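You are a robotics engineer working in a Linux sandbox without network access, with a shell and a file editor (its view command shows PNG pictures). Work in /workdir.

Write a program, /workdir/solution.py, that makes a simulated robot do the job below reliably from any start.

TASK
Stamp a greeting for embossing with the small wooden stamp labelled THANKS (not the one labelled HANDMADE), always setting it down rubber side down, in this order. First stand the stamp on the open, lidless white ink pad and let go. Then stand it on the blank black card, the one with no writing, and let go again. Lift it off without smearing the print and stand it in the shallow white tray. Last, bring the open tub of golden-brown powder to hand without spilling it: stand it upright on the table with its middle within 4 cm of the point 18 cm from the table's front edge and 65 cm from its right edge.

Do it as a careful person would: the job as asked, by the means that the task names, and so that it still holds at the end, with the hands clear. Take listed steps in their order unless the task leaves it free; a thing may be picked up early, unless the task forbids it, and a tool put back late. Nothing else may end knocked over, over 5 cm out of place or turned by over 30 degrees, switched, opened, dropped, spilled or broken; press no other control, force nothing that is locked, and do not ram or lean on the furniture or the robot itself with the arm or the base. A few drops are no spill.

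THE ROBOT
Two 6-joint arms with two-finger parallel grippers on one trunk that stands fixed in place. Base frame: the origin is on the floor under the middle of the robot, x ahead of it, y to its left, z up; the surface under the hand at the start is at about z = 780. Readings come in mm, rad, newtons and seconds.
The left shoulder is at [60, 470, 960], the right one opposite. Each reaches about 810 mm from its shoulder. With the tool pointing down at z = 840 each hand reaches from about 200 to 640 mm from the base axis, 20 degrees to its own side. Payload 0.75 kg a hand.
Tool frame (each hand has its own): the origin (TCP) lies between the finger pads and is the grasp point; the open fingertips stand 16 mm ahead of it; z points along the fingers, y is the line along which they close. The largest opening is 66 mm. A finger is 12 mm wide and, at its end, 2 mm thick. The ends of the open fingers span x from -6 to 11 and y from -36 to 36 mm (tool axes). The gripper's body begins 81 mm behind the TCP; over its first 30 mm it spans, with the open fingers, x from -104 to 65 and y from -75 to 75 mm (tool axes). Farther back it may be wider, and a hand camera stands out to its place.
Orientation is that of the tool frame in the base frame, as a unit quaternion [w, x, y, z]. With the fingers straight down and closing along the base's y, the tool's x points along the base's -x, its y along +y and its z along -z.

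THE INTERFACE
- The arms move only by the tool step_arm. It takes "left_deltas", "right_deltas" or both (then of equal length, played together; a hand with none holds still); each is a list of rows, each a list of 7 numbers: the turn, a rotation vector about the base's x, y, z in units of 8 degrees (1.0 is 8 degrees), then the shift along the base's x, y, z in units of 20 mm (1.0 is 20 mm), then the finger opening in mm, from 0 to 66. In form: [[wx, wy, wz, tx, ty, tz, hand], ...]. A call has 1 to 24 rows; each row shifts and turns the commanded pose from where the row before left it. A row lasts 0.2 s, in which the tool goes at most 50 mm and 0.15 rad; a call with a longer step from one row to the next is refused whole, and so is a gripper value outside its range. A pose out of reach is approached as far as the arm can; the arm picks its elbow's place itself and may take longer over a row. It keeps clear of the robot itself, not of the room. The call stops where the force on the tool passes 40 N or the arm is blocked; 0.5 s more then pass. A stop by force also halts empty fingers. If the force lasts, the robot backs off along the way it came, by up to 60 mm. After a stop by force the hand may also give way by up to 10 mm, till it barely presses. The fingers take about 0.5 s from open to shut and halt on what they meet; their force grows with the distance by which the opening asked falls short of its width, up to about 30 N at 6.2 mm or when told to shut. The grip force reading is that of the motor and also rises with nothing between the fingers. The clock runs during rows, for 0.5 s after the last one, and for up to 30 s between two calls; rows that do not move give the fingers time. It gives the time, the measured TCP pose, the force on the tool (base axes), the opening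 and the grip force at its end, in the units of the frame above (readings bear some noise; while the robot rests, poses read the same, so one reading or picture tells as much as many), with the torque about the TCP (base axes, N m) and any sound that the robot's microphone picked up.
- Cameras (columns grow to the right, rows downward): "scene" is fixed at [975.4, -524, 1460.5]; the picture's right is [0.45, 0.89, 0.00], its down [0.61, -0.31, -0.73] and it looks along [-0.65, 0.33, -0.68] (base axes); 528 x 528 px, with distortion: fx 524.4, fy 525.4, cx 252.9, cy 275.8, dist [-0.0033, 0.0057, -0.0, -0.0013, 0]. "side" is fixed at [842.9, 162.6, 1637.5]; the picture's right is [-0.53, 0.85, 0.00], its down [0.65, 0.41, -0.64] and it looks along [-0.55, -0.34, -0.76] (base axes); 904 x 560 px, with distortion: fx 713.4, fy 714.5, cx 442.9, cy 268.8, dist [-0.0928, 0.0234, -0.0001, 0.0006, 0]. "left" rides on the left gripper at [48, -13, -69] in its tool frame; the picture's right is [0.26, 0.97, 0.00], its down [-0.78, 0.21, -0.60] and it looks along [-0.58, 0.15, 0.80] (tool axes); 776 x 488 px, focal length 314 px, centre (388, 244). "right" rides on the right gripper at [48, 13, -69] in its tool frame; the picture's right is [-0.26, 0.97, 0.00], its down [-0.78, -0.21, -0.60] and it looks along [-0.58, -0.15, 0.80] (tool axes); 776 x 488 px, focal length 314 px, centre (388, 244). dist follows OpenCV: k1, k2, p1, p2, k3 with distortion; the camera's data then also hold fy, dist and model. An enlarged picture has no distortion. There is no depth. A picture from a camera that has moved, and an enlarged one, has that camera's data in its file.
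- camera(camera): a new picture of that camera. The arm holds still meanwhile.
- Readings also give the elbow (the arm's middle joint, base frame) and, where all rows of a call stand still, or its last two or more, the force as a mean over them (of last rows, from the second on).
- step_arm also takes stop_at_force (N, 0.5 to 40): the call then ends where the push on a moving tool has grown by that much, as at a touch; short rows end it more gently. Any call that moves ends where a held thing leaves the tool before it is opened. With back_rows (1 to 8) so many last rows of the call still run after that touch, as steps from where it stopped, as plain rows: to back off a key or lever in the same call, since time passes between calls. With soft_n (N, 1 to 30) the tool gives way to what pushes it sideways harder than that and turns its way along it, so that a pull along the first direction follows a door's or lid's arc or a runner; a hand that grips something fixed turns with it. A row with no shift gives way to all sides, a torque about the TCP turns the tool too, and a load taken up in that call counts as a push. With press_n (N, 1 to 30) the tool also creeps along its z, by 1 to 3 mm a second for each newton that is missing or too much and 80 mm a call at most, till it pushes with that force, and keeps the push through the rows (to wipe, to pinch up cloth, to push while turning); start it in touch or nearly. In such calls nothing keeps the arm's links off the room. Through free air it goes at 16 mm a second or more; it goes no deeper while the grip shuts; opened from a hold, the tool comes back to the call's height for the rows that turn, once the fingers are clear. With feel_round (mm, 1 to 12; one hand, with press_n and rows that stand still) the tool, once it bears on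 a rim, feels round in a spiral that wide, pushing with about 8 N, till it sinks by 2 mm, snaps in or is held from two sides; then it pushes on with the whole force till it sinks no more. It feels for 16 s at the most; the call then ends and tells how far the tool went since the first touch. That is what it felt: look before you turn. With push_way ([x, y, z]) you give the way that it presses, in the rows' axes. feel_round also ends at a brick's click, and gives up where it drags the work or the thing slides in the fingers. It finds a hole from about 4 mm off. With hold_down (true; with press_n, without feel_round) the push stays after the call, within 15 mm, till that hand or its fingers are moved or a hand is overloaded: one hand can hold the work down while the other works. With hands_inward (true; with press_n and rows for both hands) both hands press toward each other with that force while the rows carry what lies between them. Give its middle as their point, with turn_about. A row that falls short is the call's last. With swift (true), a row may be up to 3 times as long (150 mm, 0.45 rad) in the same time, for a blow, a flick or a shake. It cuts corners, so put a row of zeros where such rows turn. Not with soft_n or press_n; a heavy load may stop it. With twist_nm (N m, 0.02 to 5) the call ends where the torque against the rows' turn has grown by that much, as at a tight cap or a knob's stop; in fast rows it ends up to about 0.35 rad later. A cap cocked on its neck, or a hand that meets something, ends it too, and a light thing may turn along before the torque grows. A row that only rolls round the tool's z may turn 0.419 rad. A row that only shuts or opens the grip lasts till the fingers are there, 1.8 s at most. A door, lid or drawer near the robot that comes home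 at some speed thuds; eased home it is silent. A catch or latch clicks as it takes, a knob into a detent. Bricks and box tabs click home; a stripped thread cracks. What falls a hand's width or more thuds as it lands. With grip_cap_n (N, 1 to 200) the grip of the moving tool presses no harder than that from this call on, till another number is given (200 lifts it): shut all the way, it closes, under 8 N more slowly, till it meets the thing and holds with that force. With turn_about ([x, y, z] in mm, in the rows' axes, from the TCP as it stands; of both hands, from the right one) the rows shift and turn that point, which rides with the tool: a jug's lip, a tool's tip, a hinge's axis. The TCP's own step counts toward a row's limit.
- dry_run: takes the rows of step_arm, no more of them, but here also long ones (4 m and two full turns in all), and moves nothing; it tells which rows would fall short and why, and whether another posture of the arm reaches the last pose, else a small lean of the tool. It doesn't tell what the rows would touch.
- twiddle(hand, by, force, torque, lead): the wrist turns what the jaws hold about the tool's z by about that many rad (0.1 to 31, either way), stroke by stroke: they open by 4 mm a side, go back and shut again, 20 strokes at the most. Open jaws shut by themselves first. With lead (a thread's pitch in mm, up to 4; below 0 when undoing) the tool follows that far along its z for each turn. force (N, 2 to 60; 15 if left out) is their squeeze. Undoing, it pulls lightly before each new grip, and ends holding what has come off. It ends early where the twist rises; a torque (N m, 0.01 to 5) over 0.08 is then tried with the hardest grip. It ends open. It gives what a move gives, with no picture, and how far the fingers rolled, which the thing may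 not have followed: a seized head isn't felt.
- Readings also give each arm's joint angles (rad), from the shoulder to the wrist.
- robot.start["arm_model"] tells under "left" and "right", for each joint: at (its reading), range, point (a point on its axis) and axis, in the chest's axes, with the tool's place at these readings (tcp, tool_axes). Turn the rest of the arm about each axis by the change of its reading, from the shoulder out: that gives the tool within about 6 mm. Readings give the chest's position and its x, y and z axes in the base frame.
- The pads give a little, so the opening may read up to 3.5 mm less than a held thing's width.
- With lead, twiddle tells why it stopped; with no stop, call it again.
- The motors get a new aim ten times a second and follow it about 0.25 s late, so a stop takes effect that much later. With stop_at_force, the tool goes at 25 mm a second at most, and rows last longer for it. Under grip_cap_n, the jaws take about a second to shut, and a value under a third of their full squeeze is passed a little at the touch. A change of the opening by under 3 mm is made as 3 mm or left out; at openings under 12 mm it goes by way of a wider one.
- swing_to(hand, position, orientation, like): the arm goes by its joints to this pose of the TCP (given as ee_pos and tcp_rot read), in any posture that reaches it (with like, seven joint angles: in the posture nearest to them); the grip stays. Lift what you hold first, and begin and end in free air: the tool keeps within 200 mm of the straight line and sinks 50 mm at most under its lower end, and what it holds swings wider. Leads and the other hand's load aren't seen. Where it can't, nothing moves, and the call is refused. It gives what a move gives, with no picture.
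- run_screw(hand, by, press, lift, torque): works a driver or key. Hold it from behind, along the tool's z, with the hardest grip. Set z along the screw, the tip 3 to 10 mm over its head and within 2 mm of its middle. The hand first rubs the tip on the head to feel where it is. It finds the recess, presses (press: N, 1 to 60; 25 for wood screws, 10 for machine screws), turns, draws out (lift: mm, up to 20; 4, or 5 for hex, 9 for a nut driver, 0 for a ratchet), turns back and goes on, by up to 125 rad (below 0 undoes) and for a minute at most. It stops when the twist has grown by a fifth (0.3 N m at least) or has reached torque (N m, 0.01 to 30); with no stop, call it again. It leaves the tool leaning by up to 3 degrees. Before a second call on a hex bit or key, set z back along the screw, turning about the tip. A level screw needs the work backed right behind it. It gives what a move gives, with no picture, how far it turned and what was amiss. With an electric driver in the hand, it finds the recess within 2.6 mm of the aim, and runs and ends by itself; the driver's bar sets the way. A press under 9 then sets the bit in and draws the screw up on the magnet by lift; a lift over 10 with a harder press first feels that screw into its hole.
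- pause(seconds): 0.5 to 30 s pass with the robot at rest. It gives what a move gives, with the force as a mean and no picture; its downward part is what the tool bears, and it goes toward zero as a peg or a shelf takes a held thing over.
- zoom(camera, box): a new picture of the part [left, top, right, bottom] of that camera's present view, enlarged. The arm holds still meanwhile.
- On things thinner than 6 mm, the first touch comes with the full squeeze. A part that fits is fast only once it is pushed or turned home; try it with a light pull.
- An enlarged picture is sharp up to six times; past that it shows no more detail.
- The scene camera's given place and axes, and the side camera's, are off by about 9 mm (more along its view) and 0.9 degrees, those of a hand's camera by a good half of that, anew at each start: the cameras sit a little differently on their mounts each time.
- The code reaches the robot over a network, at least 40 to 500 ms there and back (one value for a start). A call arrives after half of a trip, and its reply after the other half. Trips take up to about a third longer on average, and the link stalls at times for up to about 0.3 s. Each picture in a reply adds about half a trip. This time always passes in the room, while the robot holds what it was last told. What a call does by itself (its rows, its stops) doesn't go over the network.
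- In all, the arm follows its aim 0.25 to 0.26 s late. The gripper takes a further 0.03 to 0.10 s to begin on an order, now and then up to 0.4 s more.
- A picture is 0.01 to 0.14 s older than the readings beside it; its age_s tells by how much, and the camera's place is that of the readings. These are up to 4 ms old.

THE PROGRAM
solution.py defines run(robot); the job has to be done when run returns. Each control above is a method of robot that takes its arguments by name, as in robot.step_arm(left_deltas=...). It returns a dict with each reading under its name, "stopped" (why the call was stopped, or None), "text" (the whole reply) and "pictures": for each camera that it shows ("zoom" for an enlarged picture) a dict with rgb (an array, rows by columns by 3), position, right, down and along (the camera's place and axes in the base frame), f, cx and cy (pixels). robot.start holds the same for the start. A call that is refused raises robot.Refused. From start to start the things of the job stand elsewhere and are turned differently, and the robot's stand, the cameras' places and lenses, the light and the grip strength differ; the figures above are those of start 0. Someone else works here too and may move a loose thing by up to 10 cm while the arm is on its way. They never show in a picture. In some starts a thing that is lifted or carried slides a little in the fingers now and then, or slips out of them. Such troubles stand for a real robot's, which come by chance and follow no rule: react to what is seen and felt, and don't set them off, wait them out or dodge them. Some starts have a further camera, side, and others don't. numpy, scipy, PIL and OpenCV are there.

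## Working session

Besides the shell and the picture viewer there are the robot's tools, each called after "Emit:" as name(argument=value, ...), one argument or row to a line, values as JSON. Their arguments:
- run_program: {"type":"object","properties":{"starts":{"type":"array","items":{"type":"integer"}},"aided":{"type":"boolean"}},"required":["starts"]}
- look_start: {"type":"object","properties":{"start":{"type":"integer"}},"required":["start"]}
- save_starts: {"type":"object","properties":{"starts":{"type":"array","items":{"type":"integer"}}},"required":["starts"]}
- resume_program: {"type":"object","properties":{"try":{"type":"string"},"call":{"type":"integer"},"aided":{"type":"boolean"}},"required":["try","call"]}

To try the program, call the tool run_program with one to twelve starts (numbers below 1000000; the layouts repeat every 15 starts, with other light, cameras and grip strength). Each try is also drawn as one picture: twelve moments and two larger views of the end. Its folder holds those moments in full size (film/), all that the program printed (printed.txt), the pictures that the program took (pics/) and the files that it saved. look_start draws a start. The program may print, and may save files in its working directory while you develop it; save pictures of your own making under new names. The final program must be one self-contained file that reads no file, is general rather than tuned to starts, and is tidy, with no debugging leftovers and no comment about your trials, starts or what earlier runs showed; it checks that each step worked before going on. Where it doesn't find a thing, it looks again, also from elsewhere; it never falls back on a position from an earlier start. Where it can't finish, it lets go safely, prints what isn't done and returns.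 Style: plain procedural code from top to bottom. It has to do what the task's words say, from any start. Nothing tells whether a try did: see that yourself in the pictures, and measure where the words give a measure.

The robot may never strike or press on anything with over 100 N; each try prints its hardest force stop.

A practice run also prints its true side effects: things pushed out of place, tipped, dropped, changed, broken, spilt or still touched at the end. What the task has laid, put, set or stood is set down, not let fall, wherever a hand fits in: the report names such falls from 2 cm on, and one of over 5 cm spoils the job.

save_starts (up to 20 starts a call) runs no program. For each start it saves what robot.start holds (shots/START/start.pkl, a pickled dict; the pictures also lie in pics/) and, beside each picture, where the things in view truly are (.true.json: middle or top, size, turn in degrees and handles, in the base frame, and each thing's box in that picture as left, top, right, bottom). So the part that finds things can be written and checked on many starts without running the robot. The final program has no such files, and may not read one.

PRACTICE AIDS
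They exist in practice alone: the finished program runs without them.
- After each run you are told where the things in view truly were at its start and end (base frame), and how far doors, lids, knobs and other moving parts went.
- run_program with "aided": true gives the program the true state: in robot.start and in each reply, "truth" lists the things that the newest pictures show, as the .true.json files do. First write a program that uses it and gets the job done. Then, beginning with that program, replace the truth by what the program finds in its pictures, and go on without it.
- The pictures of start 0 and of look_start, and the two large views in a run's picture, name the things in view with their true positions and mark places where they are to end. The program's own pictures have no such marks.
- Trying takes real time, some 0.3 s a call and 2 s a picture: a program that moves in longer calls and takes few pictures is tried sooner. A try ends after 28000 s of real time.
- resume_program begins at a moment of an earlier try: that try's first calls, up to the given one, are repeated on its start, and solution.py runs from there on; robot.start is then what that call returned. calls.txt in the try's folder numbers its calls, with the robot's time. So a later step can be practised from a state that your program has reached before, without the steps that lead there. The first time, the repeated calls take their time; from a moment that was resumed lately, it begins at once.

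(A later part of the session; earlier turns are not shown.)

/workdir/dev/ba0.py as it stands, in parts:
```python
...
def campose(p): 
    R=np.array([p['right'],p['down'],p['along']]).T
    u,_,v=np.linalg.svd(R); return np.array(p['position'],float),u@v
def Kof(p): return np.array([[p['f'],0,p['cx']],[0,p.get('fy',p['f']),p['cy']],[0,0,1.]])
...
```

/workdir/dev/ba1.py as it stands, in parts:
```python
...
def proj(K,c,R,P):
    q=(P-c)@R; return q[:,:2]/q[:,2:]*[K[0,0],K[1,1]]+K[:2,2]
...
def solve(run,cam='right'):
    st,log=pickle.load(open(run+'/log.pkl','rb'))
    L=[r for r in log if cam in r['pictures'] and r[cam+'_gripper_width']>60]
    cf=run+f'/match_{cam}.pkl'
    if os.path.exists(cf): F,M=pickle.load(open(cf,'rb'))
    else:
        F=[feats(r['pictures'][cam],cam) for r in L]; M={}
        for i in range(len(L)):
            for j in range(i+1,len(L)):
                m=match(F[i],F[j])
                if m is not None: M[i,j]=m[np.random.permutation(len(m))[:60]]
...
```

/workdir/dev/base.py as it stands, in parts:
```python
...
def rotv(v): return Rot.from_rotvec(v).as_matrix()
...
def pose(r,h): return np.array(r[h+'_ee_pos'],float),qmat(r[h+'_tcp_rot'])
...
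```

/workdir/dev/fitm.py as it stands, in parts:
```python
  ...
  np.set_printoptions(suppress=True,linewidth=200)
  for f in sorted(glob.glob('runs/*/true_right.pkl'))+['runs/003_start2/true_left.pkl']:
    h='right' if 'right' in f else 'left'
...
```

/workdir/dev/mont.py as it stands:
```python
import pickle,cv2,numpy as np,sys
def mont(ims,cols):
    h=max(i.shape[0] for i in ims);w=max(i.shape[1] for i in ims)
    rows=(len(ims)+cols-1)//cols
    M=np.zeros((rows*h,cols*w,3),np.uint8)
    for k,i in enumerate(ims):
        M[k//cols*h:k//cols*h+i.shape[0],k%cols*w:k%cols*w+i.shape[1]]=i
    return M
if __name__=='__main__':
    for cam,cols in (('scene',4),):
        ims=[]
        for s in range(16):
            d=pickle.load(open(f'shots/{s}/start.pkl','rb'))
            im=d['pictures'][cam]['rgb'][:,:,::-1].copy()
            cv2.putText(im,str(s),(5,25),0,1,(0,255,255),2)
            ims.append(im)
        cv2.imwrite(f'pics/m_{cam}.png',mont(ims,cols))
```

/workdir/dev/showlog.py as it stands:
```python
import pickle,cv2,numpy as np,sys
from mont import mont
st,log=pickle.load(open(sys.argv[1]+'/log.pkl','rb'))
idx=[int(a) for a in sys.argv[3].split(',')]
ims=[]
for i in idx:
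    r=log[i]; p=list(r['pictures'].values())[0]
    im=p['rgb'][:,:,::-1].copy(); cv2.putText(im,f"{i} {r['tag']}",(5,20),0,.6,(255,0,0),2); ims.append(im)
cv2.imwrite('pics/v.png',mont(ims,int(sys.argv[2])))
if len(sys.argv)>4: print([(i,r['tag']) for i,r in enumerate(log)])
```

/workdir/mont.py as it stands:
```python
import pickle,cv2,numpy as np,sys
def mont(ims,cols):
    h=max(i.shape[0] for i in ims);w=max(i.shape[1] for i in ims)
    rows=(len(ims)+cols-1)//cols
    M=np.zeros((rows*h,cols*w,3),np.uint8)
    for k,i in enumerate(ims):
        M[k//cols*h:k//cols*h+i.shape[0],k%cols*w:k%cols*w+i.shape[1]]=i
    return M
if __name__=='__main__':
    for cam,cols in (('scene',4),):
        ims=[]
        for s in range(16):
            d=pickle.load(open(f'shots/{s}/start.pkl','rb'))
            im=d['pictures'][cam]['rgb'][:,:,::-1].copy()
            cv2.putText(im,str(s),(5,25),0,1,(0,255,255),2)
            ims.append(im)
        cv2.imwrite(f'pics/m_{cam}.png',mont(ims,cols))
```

Emit:
run_program(
  starts=[0],
  aided=true,
)

```text
start 0: the program ran to its end; ended at 52 s after 57 calls; force stops 0; side effects: none; picture: runs/004_start0/film.png
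truly, at the start (base frame, mm): thanks wood stamp middle [398.0, -374.0, 793.0], turned -87.0 degrees; clear ink pad middle [306.0, -257.0, 787.0], turned -61.0 degrees; blank black card middle [400.0, -120.0, 780.0], its own corners [[365.0, -81.0, 780.0], [369.0, -163.0, 780.0], [435.0, -159.0, 780.0], [431.0, -77.0, 780.0]], 100% lying open; powder catch tray middle [332.0, 49.0, 791.0], turned -5.0 degrees; champagne powder tub middle [648.0, -350.0, 807.0], turned -72.0 degrees; table front strip top [375.0, -250.0, 780.0], turned -90.0 degrees; thank you stamp middle [600.0, 19.0, 788.0], turned -90.0 degrees; left clip middle [632.0, -302.0, 822.0], turned to 62.0 degrees (shut 0.0, open 95.0); right clip middle [665.0, -400.0, 816.0], turned to 96.0 degrees (shut 0.0, open 95.0); love stamp middle [618.0, 27.0, 788.0], turned -90.0 degrees; dandelion seed stamp middle [618.0, -44.0, 788.0], turned -90.0 degrees; powder spoon middle [550.0, -635.0, 787.0], turned 82.0 degrees; big dandelion stamp middle [629.0, -31.0, 788.0], turned -90.0 degrees; second dandelion stamp middle [630.0, -12.0, 788.0], turned -90.0 degrees; clear stamp sheet middle [658.0, 17.0, 786.0], turned -66.0 degrees; blank cream card middle [565.0, 250.0, 780.0], its own corners [[535.0, 297.0, 780.0], [529.0, 207.0, 780.0], [595.0, 203.0, 780.0], [601.0, 292.0, 780.0]], 100% lying open
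truly, at the end (base frame, mm): thanks wood stamp middle [398.0, -374.0, 793.0], turned -87.0 degrees; clear ink pad middle [306.0, -257.0, 787.0], turned -61.0 degrees; blank black card middle [400.0, -120.0, 780.0], its own corners [[365.0, -81.0, 780.0], [369.0, -163.0, 780.0], [435.0, -159.0, 780.0], [431.0, -77.0, 780.0]], 100% lying open; powder catch tray middle [332.0, 49.0, 791.0], turned -5.0 degrees; champagne powder tub middle [648.0, -350.0, 807.0], turned -72.0 degrees; table front strip top [375.0, -250.0, 780.0], turned -90.0 degrees; left clip middle [632.0, -302.0, 822.0], turned to 62.0 degrees (shut 0.0, open 95.0); right clip middle [665.0, -400.0, 816.0], turned to 96.0 degrees (shut 0.0, open 95.0); dandelion seed stamp middle [618.0, -44.0, 788.0], turned -90.0 degrees; big dandelion stamp middle [629.0, -31.0, 788.0], turned -90.0 degrees; flower mug sticker middle [742.0, -82.0, 788.0], turned -90.0 degrees; black birthday card middle [831.0, -230.0, 786.0], its own corners [[781.0, -212.0, 786.0], [824.0, -282.0, 786.0], [880.0, -248.0, 786.0], [837.0, -178.0, 786.0]], 100% lying open; second dandelion stamp middle [630.0, -12.0, 788.0], turned -90.0 degrees; green dandelion panel middle [771.0, -69.0, 787.0], its own corners [[711.0, -35.0, 787.0], [717.0, -112.0, 787.0], [830.0, -103.0, 787.0], [825.0, -26.0, 787.0]], 100% lying open; floral paper panel middle [769.0, -67.0, 787.0], its own corners [[697.0, -26.0, 786.0], [709.0, -125.0, 786.0], [841.0, -109.0, 787.0], [829.0, -10.0, 787.0]], 100% lying open; thank you stamp middle [600.0, 19.0, 788.0], turned -90.0 degrees
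truly, parts that move: left clip turns from 0 (shut) to 95 (open) degrees: 62 at the start, 62 to 62 on the way, 62 at the end; right clip turns from 0 (shut) to 95 (open) degrees: 96 at the start, 96 to 96 on the way, 96 at the end; heat tool switch slides from 0 (shut) to 8 (open) mm: 0 at the start, 0 to 0 on the way, 0 at the end
```

```bash
cd /workdir; python3 dev/showlog.py runs/004_start0 2 8,12,17,19,21,23,25,27 1 | cut -c1-200; python3 dev/ba1.py runs/004_start0 | cut -c1-110
```

```text
[(0, '[ 400. -400. 1020.] 0 0'), (1, '[ 380. -150.  960.] 0 5'), (2, '[ 380. -150.  900.] 0 0'), (3, '[ 398. -374.  853.] -35 0'), (4, 'zoom'), (5, '[ 398. -374.  833.] -35 0'), (6, 'zoom'), (7, '[ 30
cards [0, 1, 2] med res 0.18208467808230044 card res 0.06824380004161797
[ 400. -400. 1020.] 0 0    dcam [ 0.  -0.  -6.8] dtcp [-0.4  3.2 -7.1] rot [0.93 0.34 2.4 ] tool [-0.96  0.15 
[ 380. -150.  960.] 0 5    dcam [ 0.5 -1.4 -7.1] dtcp [-1.3  0.8 -7.3] rot [0.32 0.56 2.24] tool [-0.79  0.18 
[ 380. -150.  900.] 0 0    dcam [ 0.1 -1.6 -7. ] dtcp [-1.7  0.5 -7.3] rot [0.43 0.68 2.1 ] tool [-0.81  0.19 
[ 398. -374.  853.] -35 0  dcam [ 0.3  0.  -6.6] dtcp [ 0.5  1.8 -7.1] rot [0.39 0.46 1.81] tool [-0.24  0.56 
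[ 398. -374.  833.] -35 0  dcam [ 0.2 -0.4 -6.6] dtcp [ 0.5  1.4 -7.1] rot [0.36 0.47 1.79] tool [-0.21  0.56 
[ 308. -374.  833.] -35 20 dcam [ 2.2 -2.3 -7.6] dtcp [ 2.4 -1.7 -7.7] rot [-1.03  0.59  1.31] tool [ 0.63  0.
[ 306. -257.  887.] -30 0  dcam [-0.5 -0.7 -6.6] dtcp [-1.1  1.1 -7.2] rot [0.15 0.6  1.89] tool [-0.29  0.56 
[ 246. -257.  847.] -30 10 dcam [ 0.8 -1.  -7.3] dtcp [ 0.2 -0.1 -7.8] rot [-0.6   0.35  1.55] tool [ 0.19  0.
[ 450. -350.  980.] 0 0    dcam [-0.4 -0.4 -7. ] dtcp [-1.   2.6 -7.3] rot [0.84 0.37 2.28] tool [-0.92  0.11 
[ 520. -350.  900.] 0 0    dcam [-0.1 -0.8 -7. ] dtcp [-0.6  2.1 -7.3] rot [0.84 0.35 2.16] tool [-0.89  0.13 
[ 520. -350.  830.] 0 20   dcam [ 2.  -0.5 -7.3] dtcp [ 1.7  1.  -7.5] rot [-0.33  0.15  1.48] tool [-0.2   0.
[ 580. -350.  900.] 0 0    dcam [ 0.  -1.  -7.2] dtcp [-0.4  2.  -7.4] rot [0.89 0.34 2.33] tool [-0.93  0.14 
[ 520. -350. 1000.] 0 -20  dcam [-1.5 -2.7 -5.6] dtcp [-2.3  1.1 -6. ] rot [1.89 0.65 2.67] tool [-0.95  0.18 
[ 620. -420.  900.] 50 0   dcam [-0.2 -1.9 -7.7] dtcp [-1.9  1.3 -7. ] rot [1.38 0.17 2.48] tool [-0.94 -0.99 
[ 610. -480.  840.] 70 10  dcam [-11.2  36.7   5.7] dtcp [-4.  26.9  2.2] rot [-6.04 -2.49 -5.39] tool [5.37 4
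[ 600. -240.  850.] -80 10 dcam [ 1.9 -2.4 -7.5] dtcp [ 2.7 -1.4 -8.1] rot [0.06 1.39 2.3 ] tool [ 0.69  0.8  
```

View /workdir/pics/v.png

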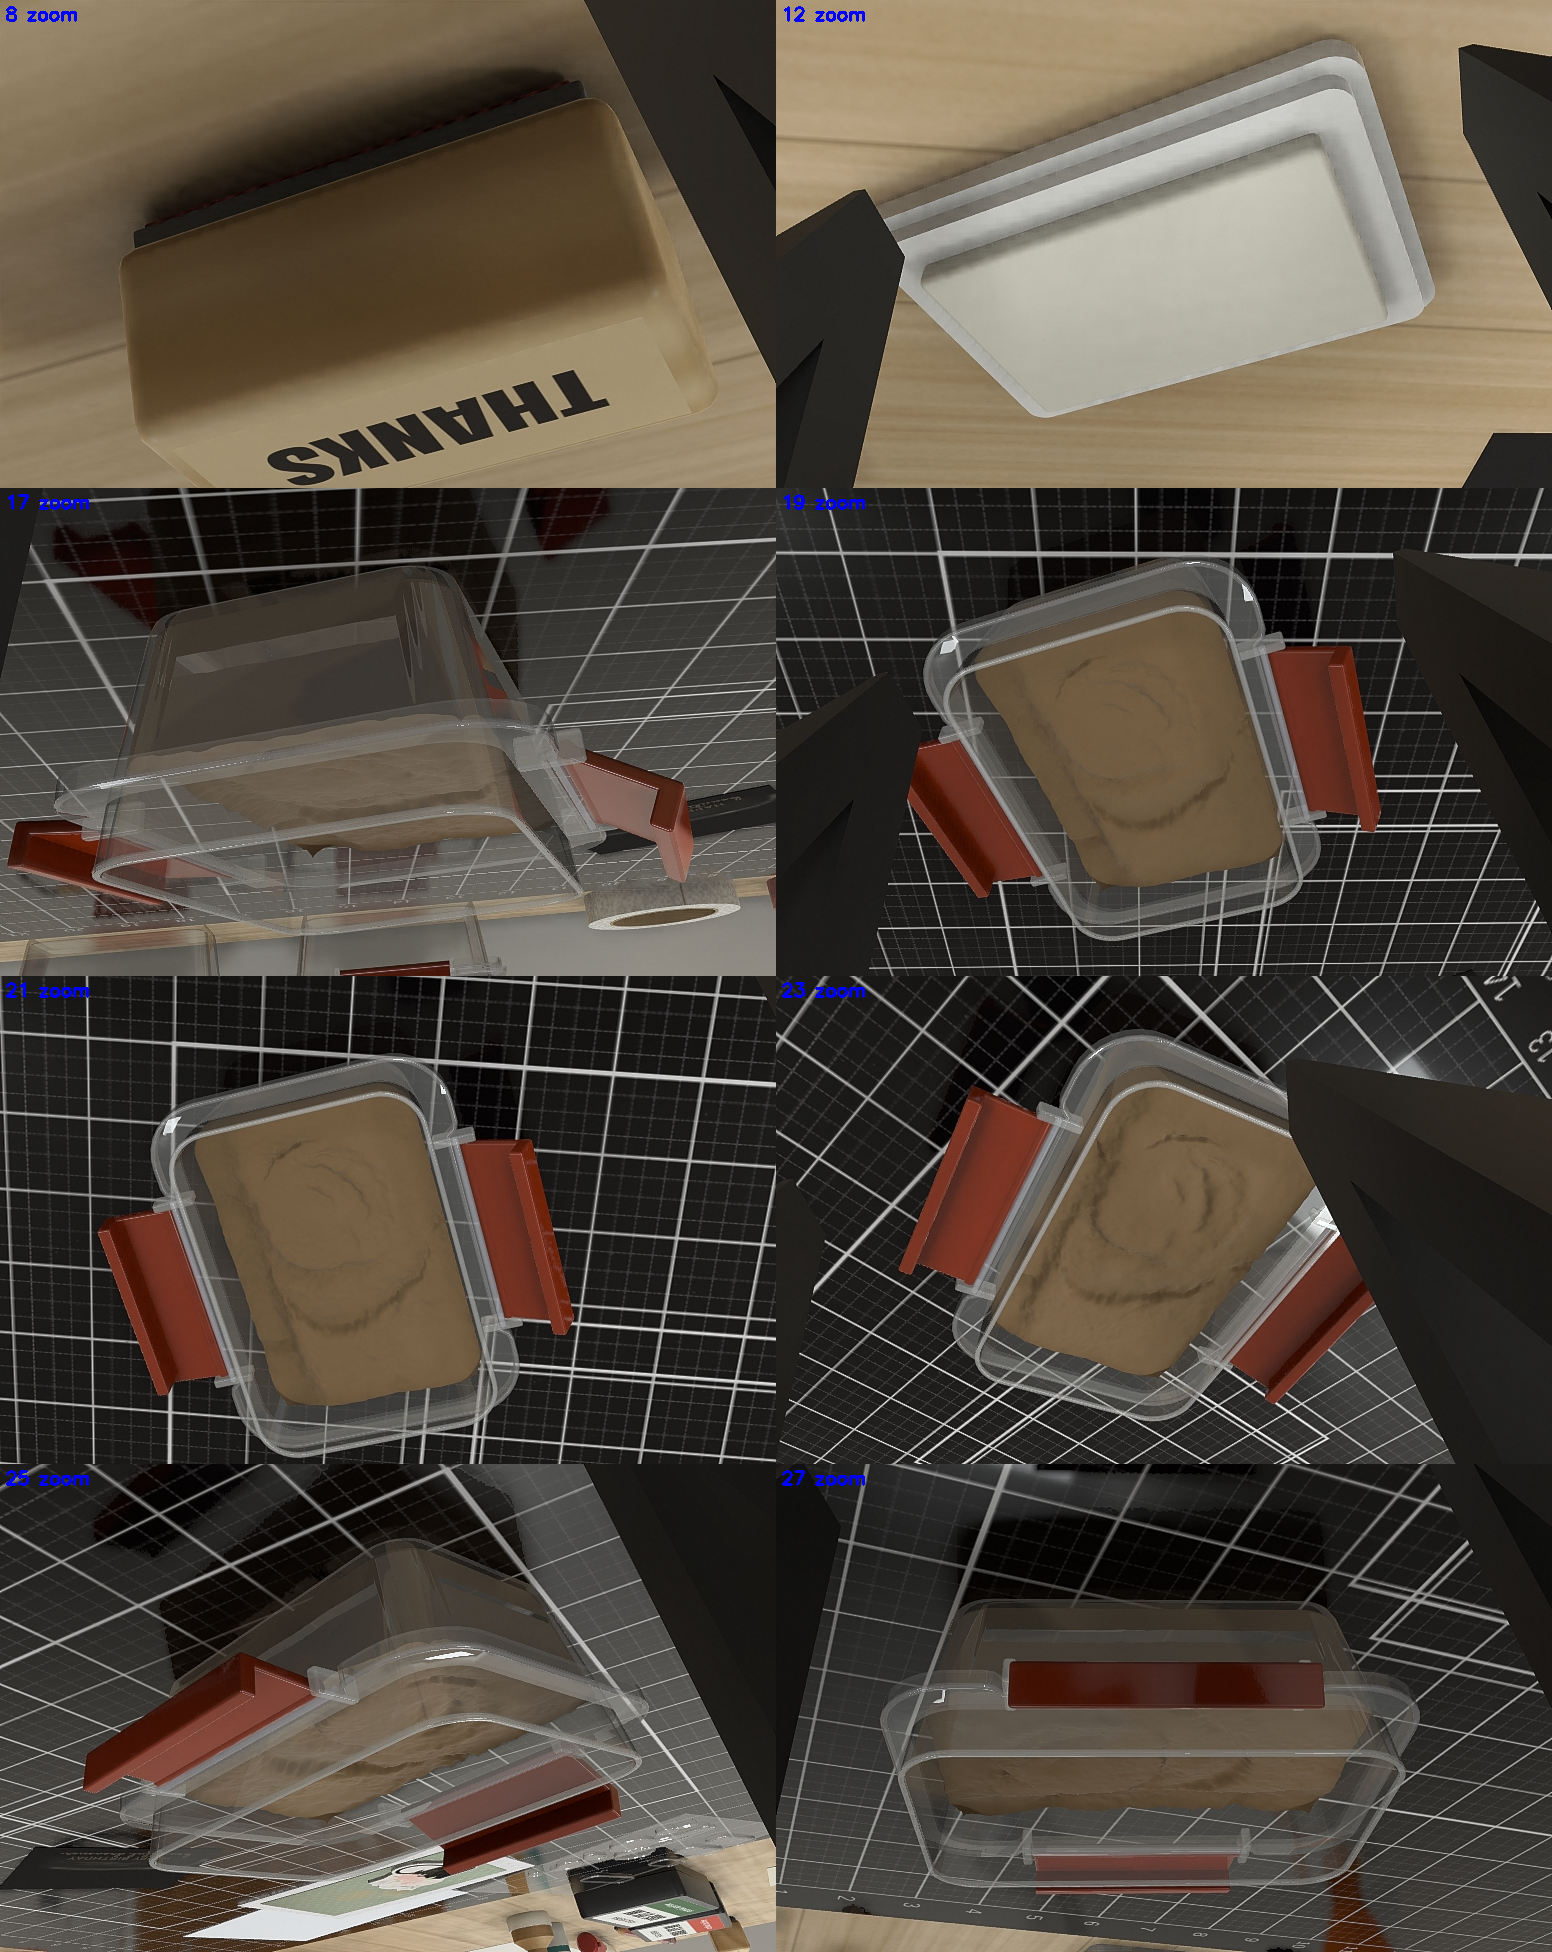

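```bash
cd /workdir; cat > dev/meas.py <<'E'
from ba1 import *
from mont import mont
run='runs/004_start0'
st,log=pickle.load(open(run+'/log.pkl','rb')); _,L,C0,C=pickle.load(open(run+'/true_right.pkl','rb'))
poses={};k=-1
for i,r in enumerate(log):
    if 'right' in r['pictures']: k+=1
    poses[i]=C[k]
def view(i,o,u,v,w,h,res,grid=10):
    p=list(log[i]['pictures'].values())[0]; K=Kof(p); K[:2,2]-=.5; c,R=poses[i]
    u=np.array(u,float);v=np.array(v,float);o=np.array(o,float)
    M=np.c_[u*res,v*res,o-u*w/2-v*h/2-c]
    im=cv2.warpPerspective(p['rgb'][:,:,::-1],K@R.T@M,(int(w/res),int(h/res)),flags=cv2.INTER_CUBIC|cv2.WARP_INVERSE_MAP)
    if grid:
        for a in np.arange(-200,200,grid):
            for b in np.arange(-200,200,grid): cv2.circle(im,(int(round((a+w/2)/res)),int(round((b+h/2)/res))),1 if (a or b) else 3,(0,255,0),-1)
    return im
def ax(yaw): a=np.radians(yaw); return np.array([np.cos(a),np.sin(a),0]),np.array([np.sin(a),-np.cos(a),0])
if __name__=='__main__':
    u,v=ax(-72+90)
    ims=[view(21,[648,-350,828],u,v,150,140,.25),view(19,[648,-350,828],u,v,150,140,.25),view(21,[648,-350,817],u,v,150,140,.25),view(21,[648,-350,809],u,v,150,140,.25)]
    ims.append(view(17,np.array([648,-350,808])-49*u,v,[0,0,-1],150,140,.25))
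    u,v=ax(-61); ims.append(view(10,[306,-257,795],u,v,150,140,.25))
    cv2.imwrite('pics/v.png',mont(ims,3))
E
python3 dev/meas.py
```

```text
(no output)
```

View /workdir/pics/v.png

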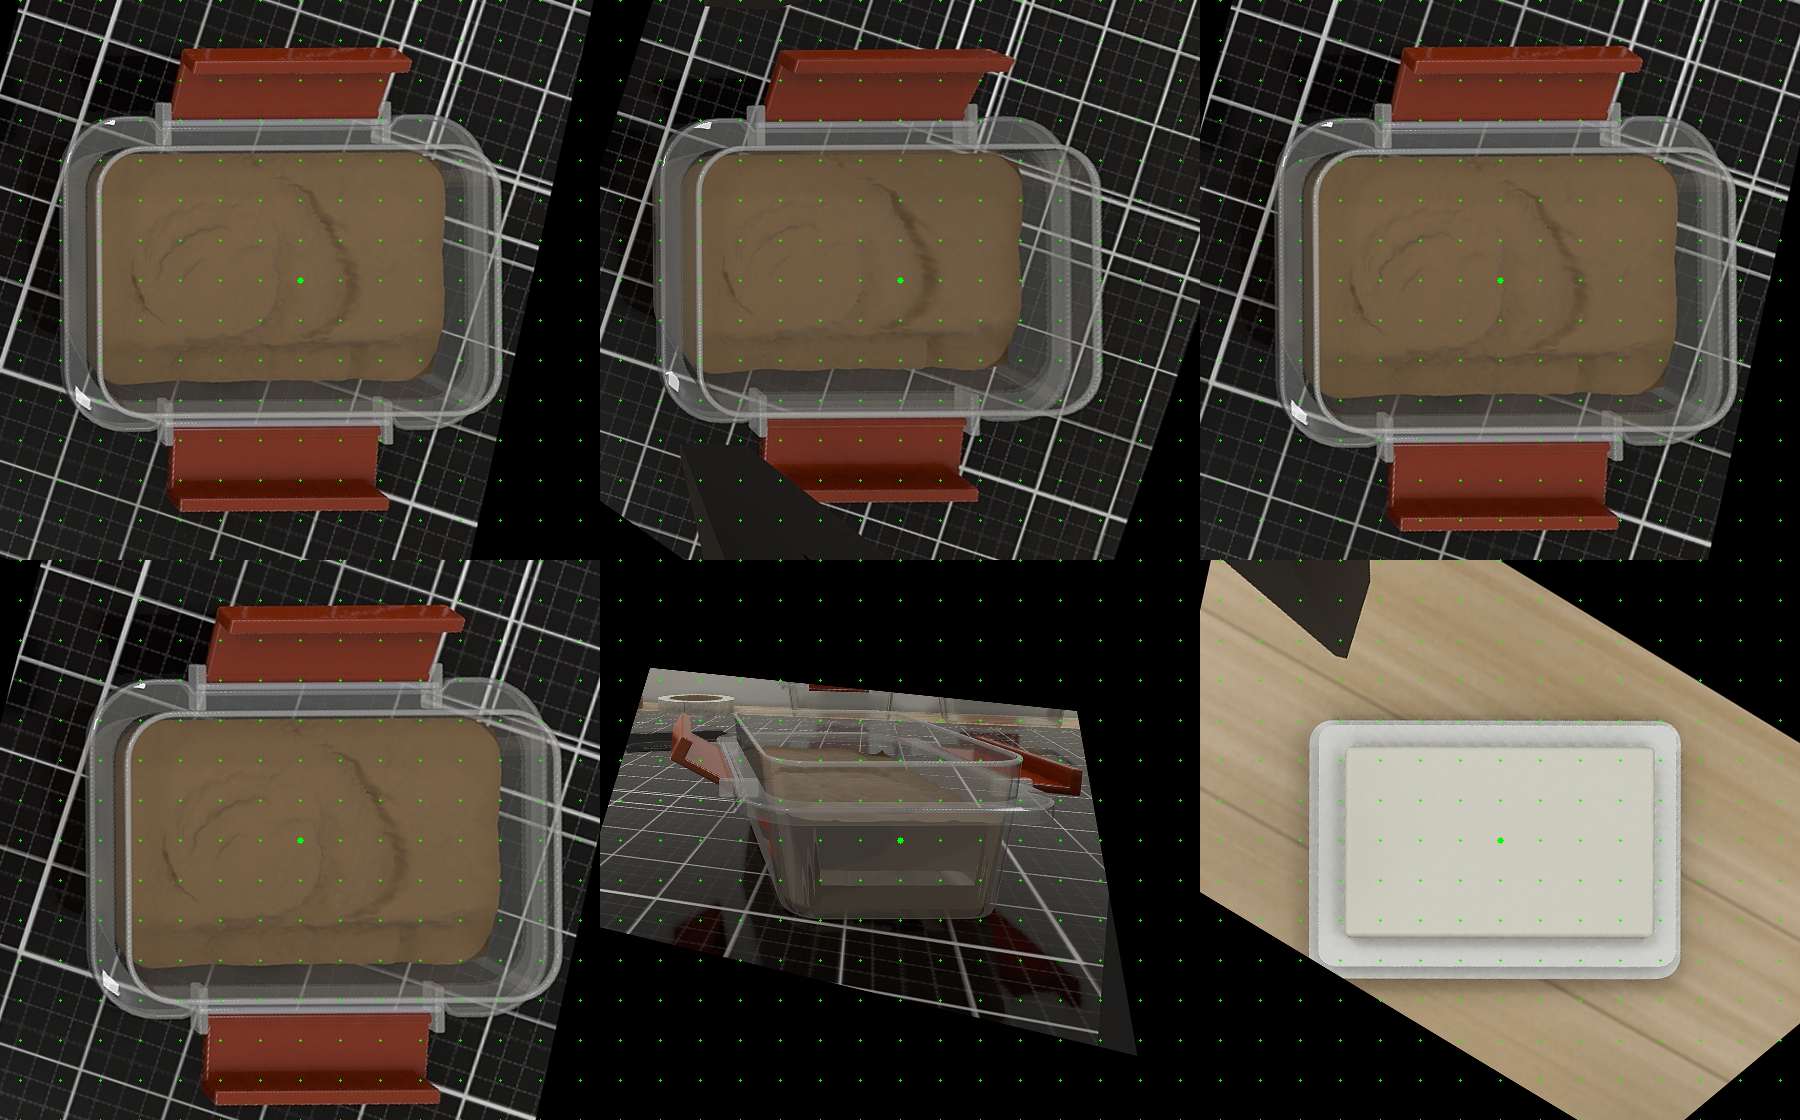

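```bash
cd /workdir; cat > dev/meas2.py <<'E'
from meas import *
u,v=ax(-87)
a=view(6,[398,-374,806],u,v,60,40,.06,0); b=view(4,[398,-374,806],u,v,60,40,.06,0)
big=view(6,[398,-374,806],u,v,40,16,.025,0)
g=cv2.GaussianBlur(cv2.cvtColor(big,cv2.COLOR_BGR2GRAY),(0,0),1.5)
thr=(np.percentile(g,5)+np.percentile(g,80))/2
cs,h=cv2.findContours((g<thr).astype(np.uint8),cv2.RETR_CCOMP,cv2.CHAIN_APPROX_NONE)
for c in sorted(cs,key=lambda c:c[:,0,0].min()):
    if len(c)<50: continue
    ap=cv2.approxPolyDP(c,4,True); cv2.polylines(big,[ap],True,(0,255,0),1)
    print([tuple(float(x) for x in np.round([q[0]*.025-20,8-q[1]*.025],2)) for q in ap[:,0]])
for im in (a,b):
    cv2.rectangle(im,(int(5/.06),int(6/.06)),(int(55/.06),int(34/.06)),(0,255,0),1)
cv2.imwrite('pics/v.png',mont([np.hstack([a,b]),big],1))
E
python3 dev/meas2.py
```

```text
[(-11.45, 4.68), (-15.6, 4.57), (-15.58, 2.95), (-14.42, 2.85), (-14.4, -4.65), (-12.48, -4.6), (-12.5, 2.85), (-11.35, 2.95)]
[(-10.75, 4.65), (-10.78, -4.62), (-8.85, -4.62), (-8.85, -0.5), (-8.0, -0.45), (-7.92, -4.62), (-6.02, -4.65), (-6.02, 4.65), (-7.95, 4.62), (-8.0, 1.3), (-8.88, 1.4), (-8.88, 4.65)]
[(-4.45, 4.68), (-5.42, -4.62), (-3.6, -4.65), (-3.45, -3.2), (-2.35, -3.12), (-2.1, -4.65), (-0.35, -4.65), (-1.22, 4.62)]
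[(-2.93, 3.02), (-2.8, 2.85), (-2.47, -1.68), (-3.3, -1.62)]
[(0.38, 4.68), (0.35, -4.6), (2.23, -4.62), (2.28, -0.28), (3.2, -4.62), (5.05, -4.65), (5.08, 4.65), (3.23, 4.65), (3.15, 0.67), (2.33, 4.65)]
[(5.98, 4.68), (5.95, -4.6), (7.88, -4.58), (7.9, -0.45), (8.93, -4.6), (10.88, -4.62), (9.62, 0.3), (10.68, 4.65), (8.73, 4.62), (7.88, 1.22), (7.83, 4.65)]
[(13.05, 4.78), (12.08, 4.53), (11.5, 4.05), (11.12, 3.27), (11.03, 2.15), (11.23, 1.35), (11.6, 0.72), (13.68, -1.38), (13.85, -1.85), (13.85, -2.75), (13.5, -3.05), (13.0, -2.83), (12.88, -1.18), (11.08, -1.18), (11.05, -2.68), (11.3, -3.6), (11.8, -4.25), (12.65, -4.62), (13.85, -4.7), (14.77, -4.43), (15.3, -3.93), (15.73, -2.7), (15.73, -1.28), (15.23, -0.1), (13.18, 1.9), (12.85, 2.75), (13.08, 3.07), (13.55, 3.07), (13.75, 2.8), (13.83, 2.05), (15.6, 2.05), (15.68, 2.47), (15.45, 3.55), (14.98, 4.28), (14.08, 4.7)]
```

View /workdir/pics/v.png

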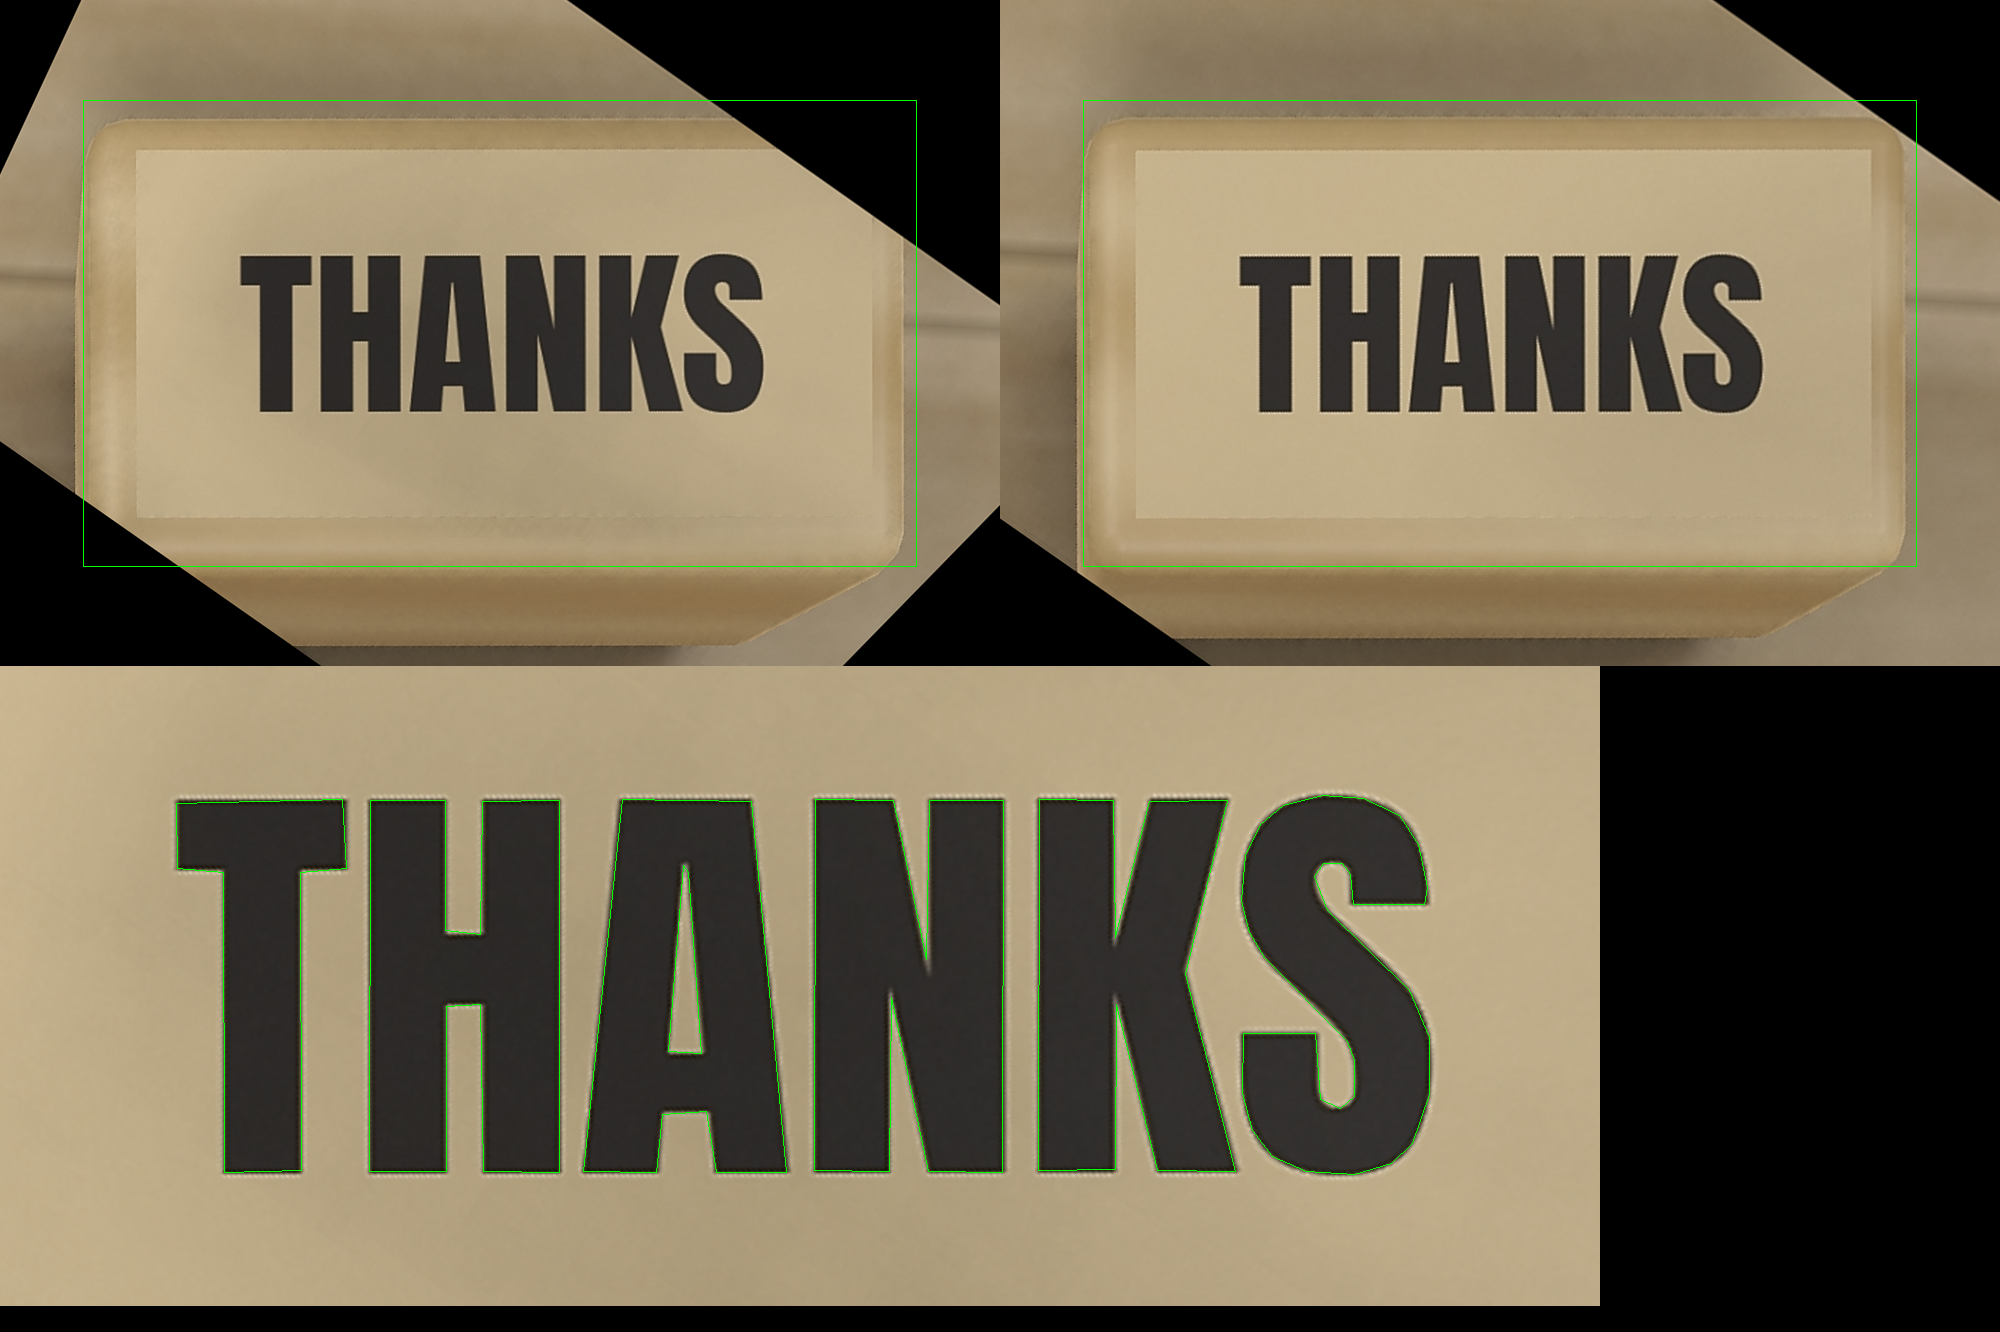

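```bash
cd /workdir; cat > dev/fing.py <<'E'
from ba1 import *
from scipy.ndimage import map_coordinates
np.set_printoptions(suppress=True,linewidth=200,precision=2)
S=[]
for k,run in enumerate(['runs/002_start0','runs/003_start1','runs/003_start2','runs/003_start3','runs/003_start8']):
    st,log=pickle.load(open(run+'/log.pkl','rb'))
    for h in('right','left'):
        L=[r for r in log if h in r['pictures'] and r[h+'_gripper_width']>60]
        if not L: continue
        G=np.sort(np.array([r['pictures'][h]['rgb'][:,:,0] for r in L]),0)[-2].astype(float)
        M=[];Tm=[]
        for r in L:
            c,R=campose(r['pictures'][h]);p,Rt=pose(r,h);M.append(Rt.T@R);Tm.append(Rt.T@(c-p))
        Rm=Rot.from_matrix(M).mean().as_matrix();tm=np.mean(Tm,0)
        if h=='left': G=G[:,::-1]; F=np.diag([1,-1,1]); Rm=F@Rm@np.diag([-1,1,1]); tm=F@tm
        S.append(dict(id=len({s['id'] for s in S}),G=G,g=L[0][h+'_gripper_width']/2,R=Rm,t=tm,name=run[-6:]+h))
        if k==0:
            for r in log:
                if r['tag'] in('grip 50','grip 40','grip 28'): S.append(dict(S[0],G=r['pictures'][h]['rgb'][:,:,0].astype(float),g=r[h+'_gripper_width']/2,name=r['tag']))
print(S[0]['t'],S[0]['R'].round(4).tolist(),S[5]['t'])
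K=np.array([[313.6,0,387.5],[0,313.6,243.5],[0,0,1]])
def edges(e):
    tipx,a,b,c,d,ff=e
    return np.array([[[tipx-1.5,0,16],[-tipx+1.5,0,16]],[[-tipx-a*2,0,14],[-tipx-a*25,0,-9]],[[tipx+ff+b*2,d+c*2,14],[tipx+ff+b*22,d+c*22,-6]]])
def pts(e,s,m):
    out=[]
    for sg in(-1,1):
        for k,E in enumerate(edges(e)):
            E=E.copy();E[:,1]=sg*(E[:,1]+s['g']); out.append(proj(K,s['t']+m[:3],rotv(np.radians(m[3:]))@s['R'],E))
    return out
def measure(e,s,m,w):
    res=[]
    segs=pts(e,s,m)
    for k,(a,b) in enumerate(segs):
        n=np.array([b[1]-a[1],a[0]-b[0]]);n/=np.linalg.norm(n)
        ctr=np.mean(segs[k//3*3:k//3*3+3],axis=(0,1))
        if n@((a+b)/2-ctr)<0:n=-n
        P=a+np.linspace(0,1,12)[:,None]*(b-a); o=np.arange(w,-w-.1,-.25)
        V=map_coordinates(s['G'],[P[:,1,None]+o*n[1],P[:,0,None]+o*n[0]],order=1,mode='nearest')
        Q=[]
        for p,v in zip(P,V):
            hi=np.median(v[:6]);lo=np.percentile(v,15) if w<6 else v.min()
            if hi-lo<50 or hi<110: continue
            th=(hi+lo)/2;i=np.argmax(v<th)
            if i==0: continue
            Q.append(p+n*(o[i-1]-.25*(v[i-1]-th)/(v[i-1]-v[i])))
        res.append(np.array(Q).reshape(-1,2))
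    return res
def resid(e,s,m,Q):
    out=[]
    for (a,b),q in zip(pts(e,s,m),Q):
        n=np.array([b[1]-a[1],a[0]-b[0]]);n/=np.linalg.norm(n); out.append((q-a)@n)
    return np.concatenate(out)
e=np.array([6,.15,.25,.4,2,0]);n=S[-1]['id']+1;m=np.zeros((n,6))
for it,w in enumerate([35,25,15,8,4,4,4]):
    Q=[measure(e,s,m[s['id']],w) for s in S]
    f=lambda x:np.r_[np.concatenate([resid(x[:6],s,x[6:].reshape(n,6)[s['id']],q) for s,q in zip(S,Q)]),(x[6:].reshape(n,6)/[10,10,10,.3,.3,.3]).ravel()*.5,(x[:6]-[6,.15,.25,.4,2,0])*([3,30,30,30,3,3] if it<2 else [.1,.1,.1,.1,.3,1])]
    r=least_squares(f,np.r_[e,m.ravel()],loss='soft_l1',f_scale=w/8); e=r.x[:6];m=r.x[6:].reshape(n,6)
print('e',e.round(3))
for s,q in zip(S,Q): print(s['name'],m[s['id']],'rms',np.std(resid(e,s,m[s['id']],q)).round(2),[len(a) for a in q])
from mont import mont
ims=[]
for s in (S[0],S[3],S[5],S[7]):
    im=cv2.resize(cv2.cvtColor(s['G'].astype(np.uint8),cv2.COLOR_GRAY2BGR)[130:330,170:620],None,fx=2,fy=2)
    for a,b in pts(e,s,m[s['id']]): cv2.line(im,tuple(((a-[170,130])*2+.5).round().astype(int)),tuple(((b-[170,130])*2+.5).round().astype(int)),(0,0,255))
    ims.append(im)
cv2.imwrite('pics/v.png',mont(ims,2))
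E
python3 dev/fing.py
```

```text
[ 47.87  12.44 -69.93] [[-0.2561, -0.7755, -0.5771], [0.9666, -0.206, -0.1522], [-0.0008, -0.5968, 0.8024]] [ 47.92  12.28 -69.67]
e [5.05 0.18 0.23 0.34 0.83 0.05]
start0right [-4.24  0.84  6.56 -0.93  0.37 -0.33] rms 0.64 [12, 12, 12, 12, 12, 12]
grip 50 [-4.24  0.84  6.56 -0.93  0.37 -0.33] rms 0.62 [12, 9, 12, 12, 10, 12]
grip 40 [-4.24  0.84  6.56 -0.93  0.37 -0.33] rms 0.6 [12, 10, 12, 12, 8, 12]
grip 28 [-4.24  0.84  6.56 -0.93  0.37 -0.33] rms 0.82 [12, 10, 12, 12, 7, 12]
start1right [-2.87 -3.06  6.82 -1.74 -0.   -1.14] rms 0.14 [12, 12, 12, 12, 12, 12]
start1left [-3.24 -7.48  0.79 -1.03  0.63 -0.02] rms 0.15 [12, 12, 12, 12, 12, 12]
start2right [-6.43 -4.76  9.39 -1.47  0.08 -0.43] rms 0.13 [12, 12, 12, 12, 12, 12]
start2left [-10.    -4.62   9.77  -2.05  -0.47  -0.81] rms 0.18 [12, 12, 12, 12, 12, 12]
start3right [-11.28  -2.8    2.4   -1.73  -0.76  -0.35] rms 0.17 [12, 12, 12, 12, 12, 12]
start3left [-3.06 -6.09 -2.15 -0.68  0.17 -0.29] rms 0.2 [12, 12, 12, 12, 12, 12]
start8right [-9.34 -4.25  5.76 -1.49 -0.18 -0.07] rms 0.11 [12, 12, 12, 12, 12, 12]
start8left [-8.6  -2.9   8.24 -1.56 -0.61 -0.47] rms 0.16 [12, 12, 12, 12, 12, 12]
```

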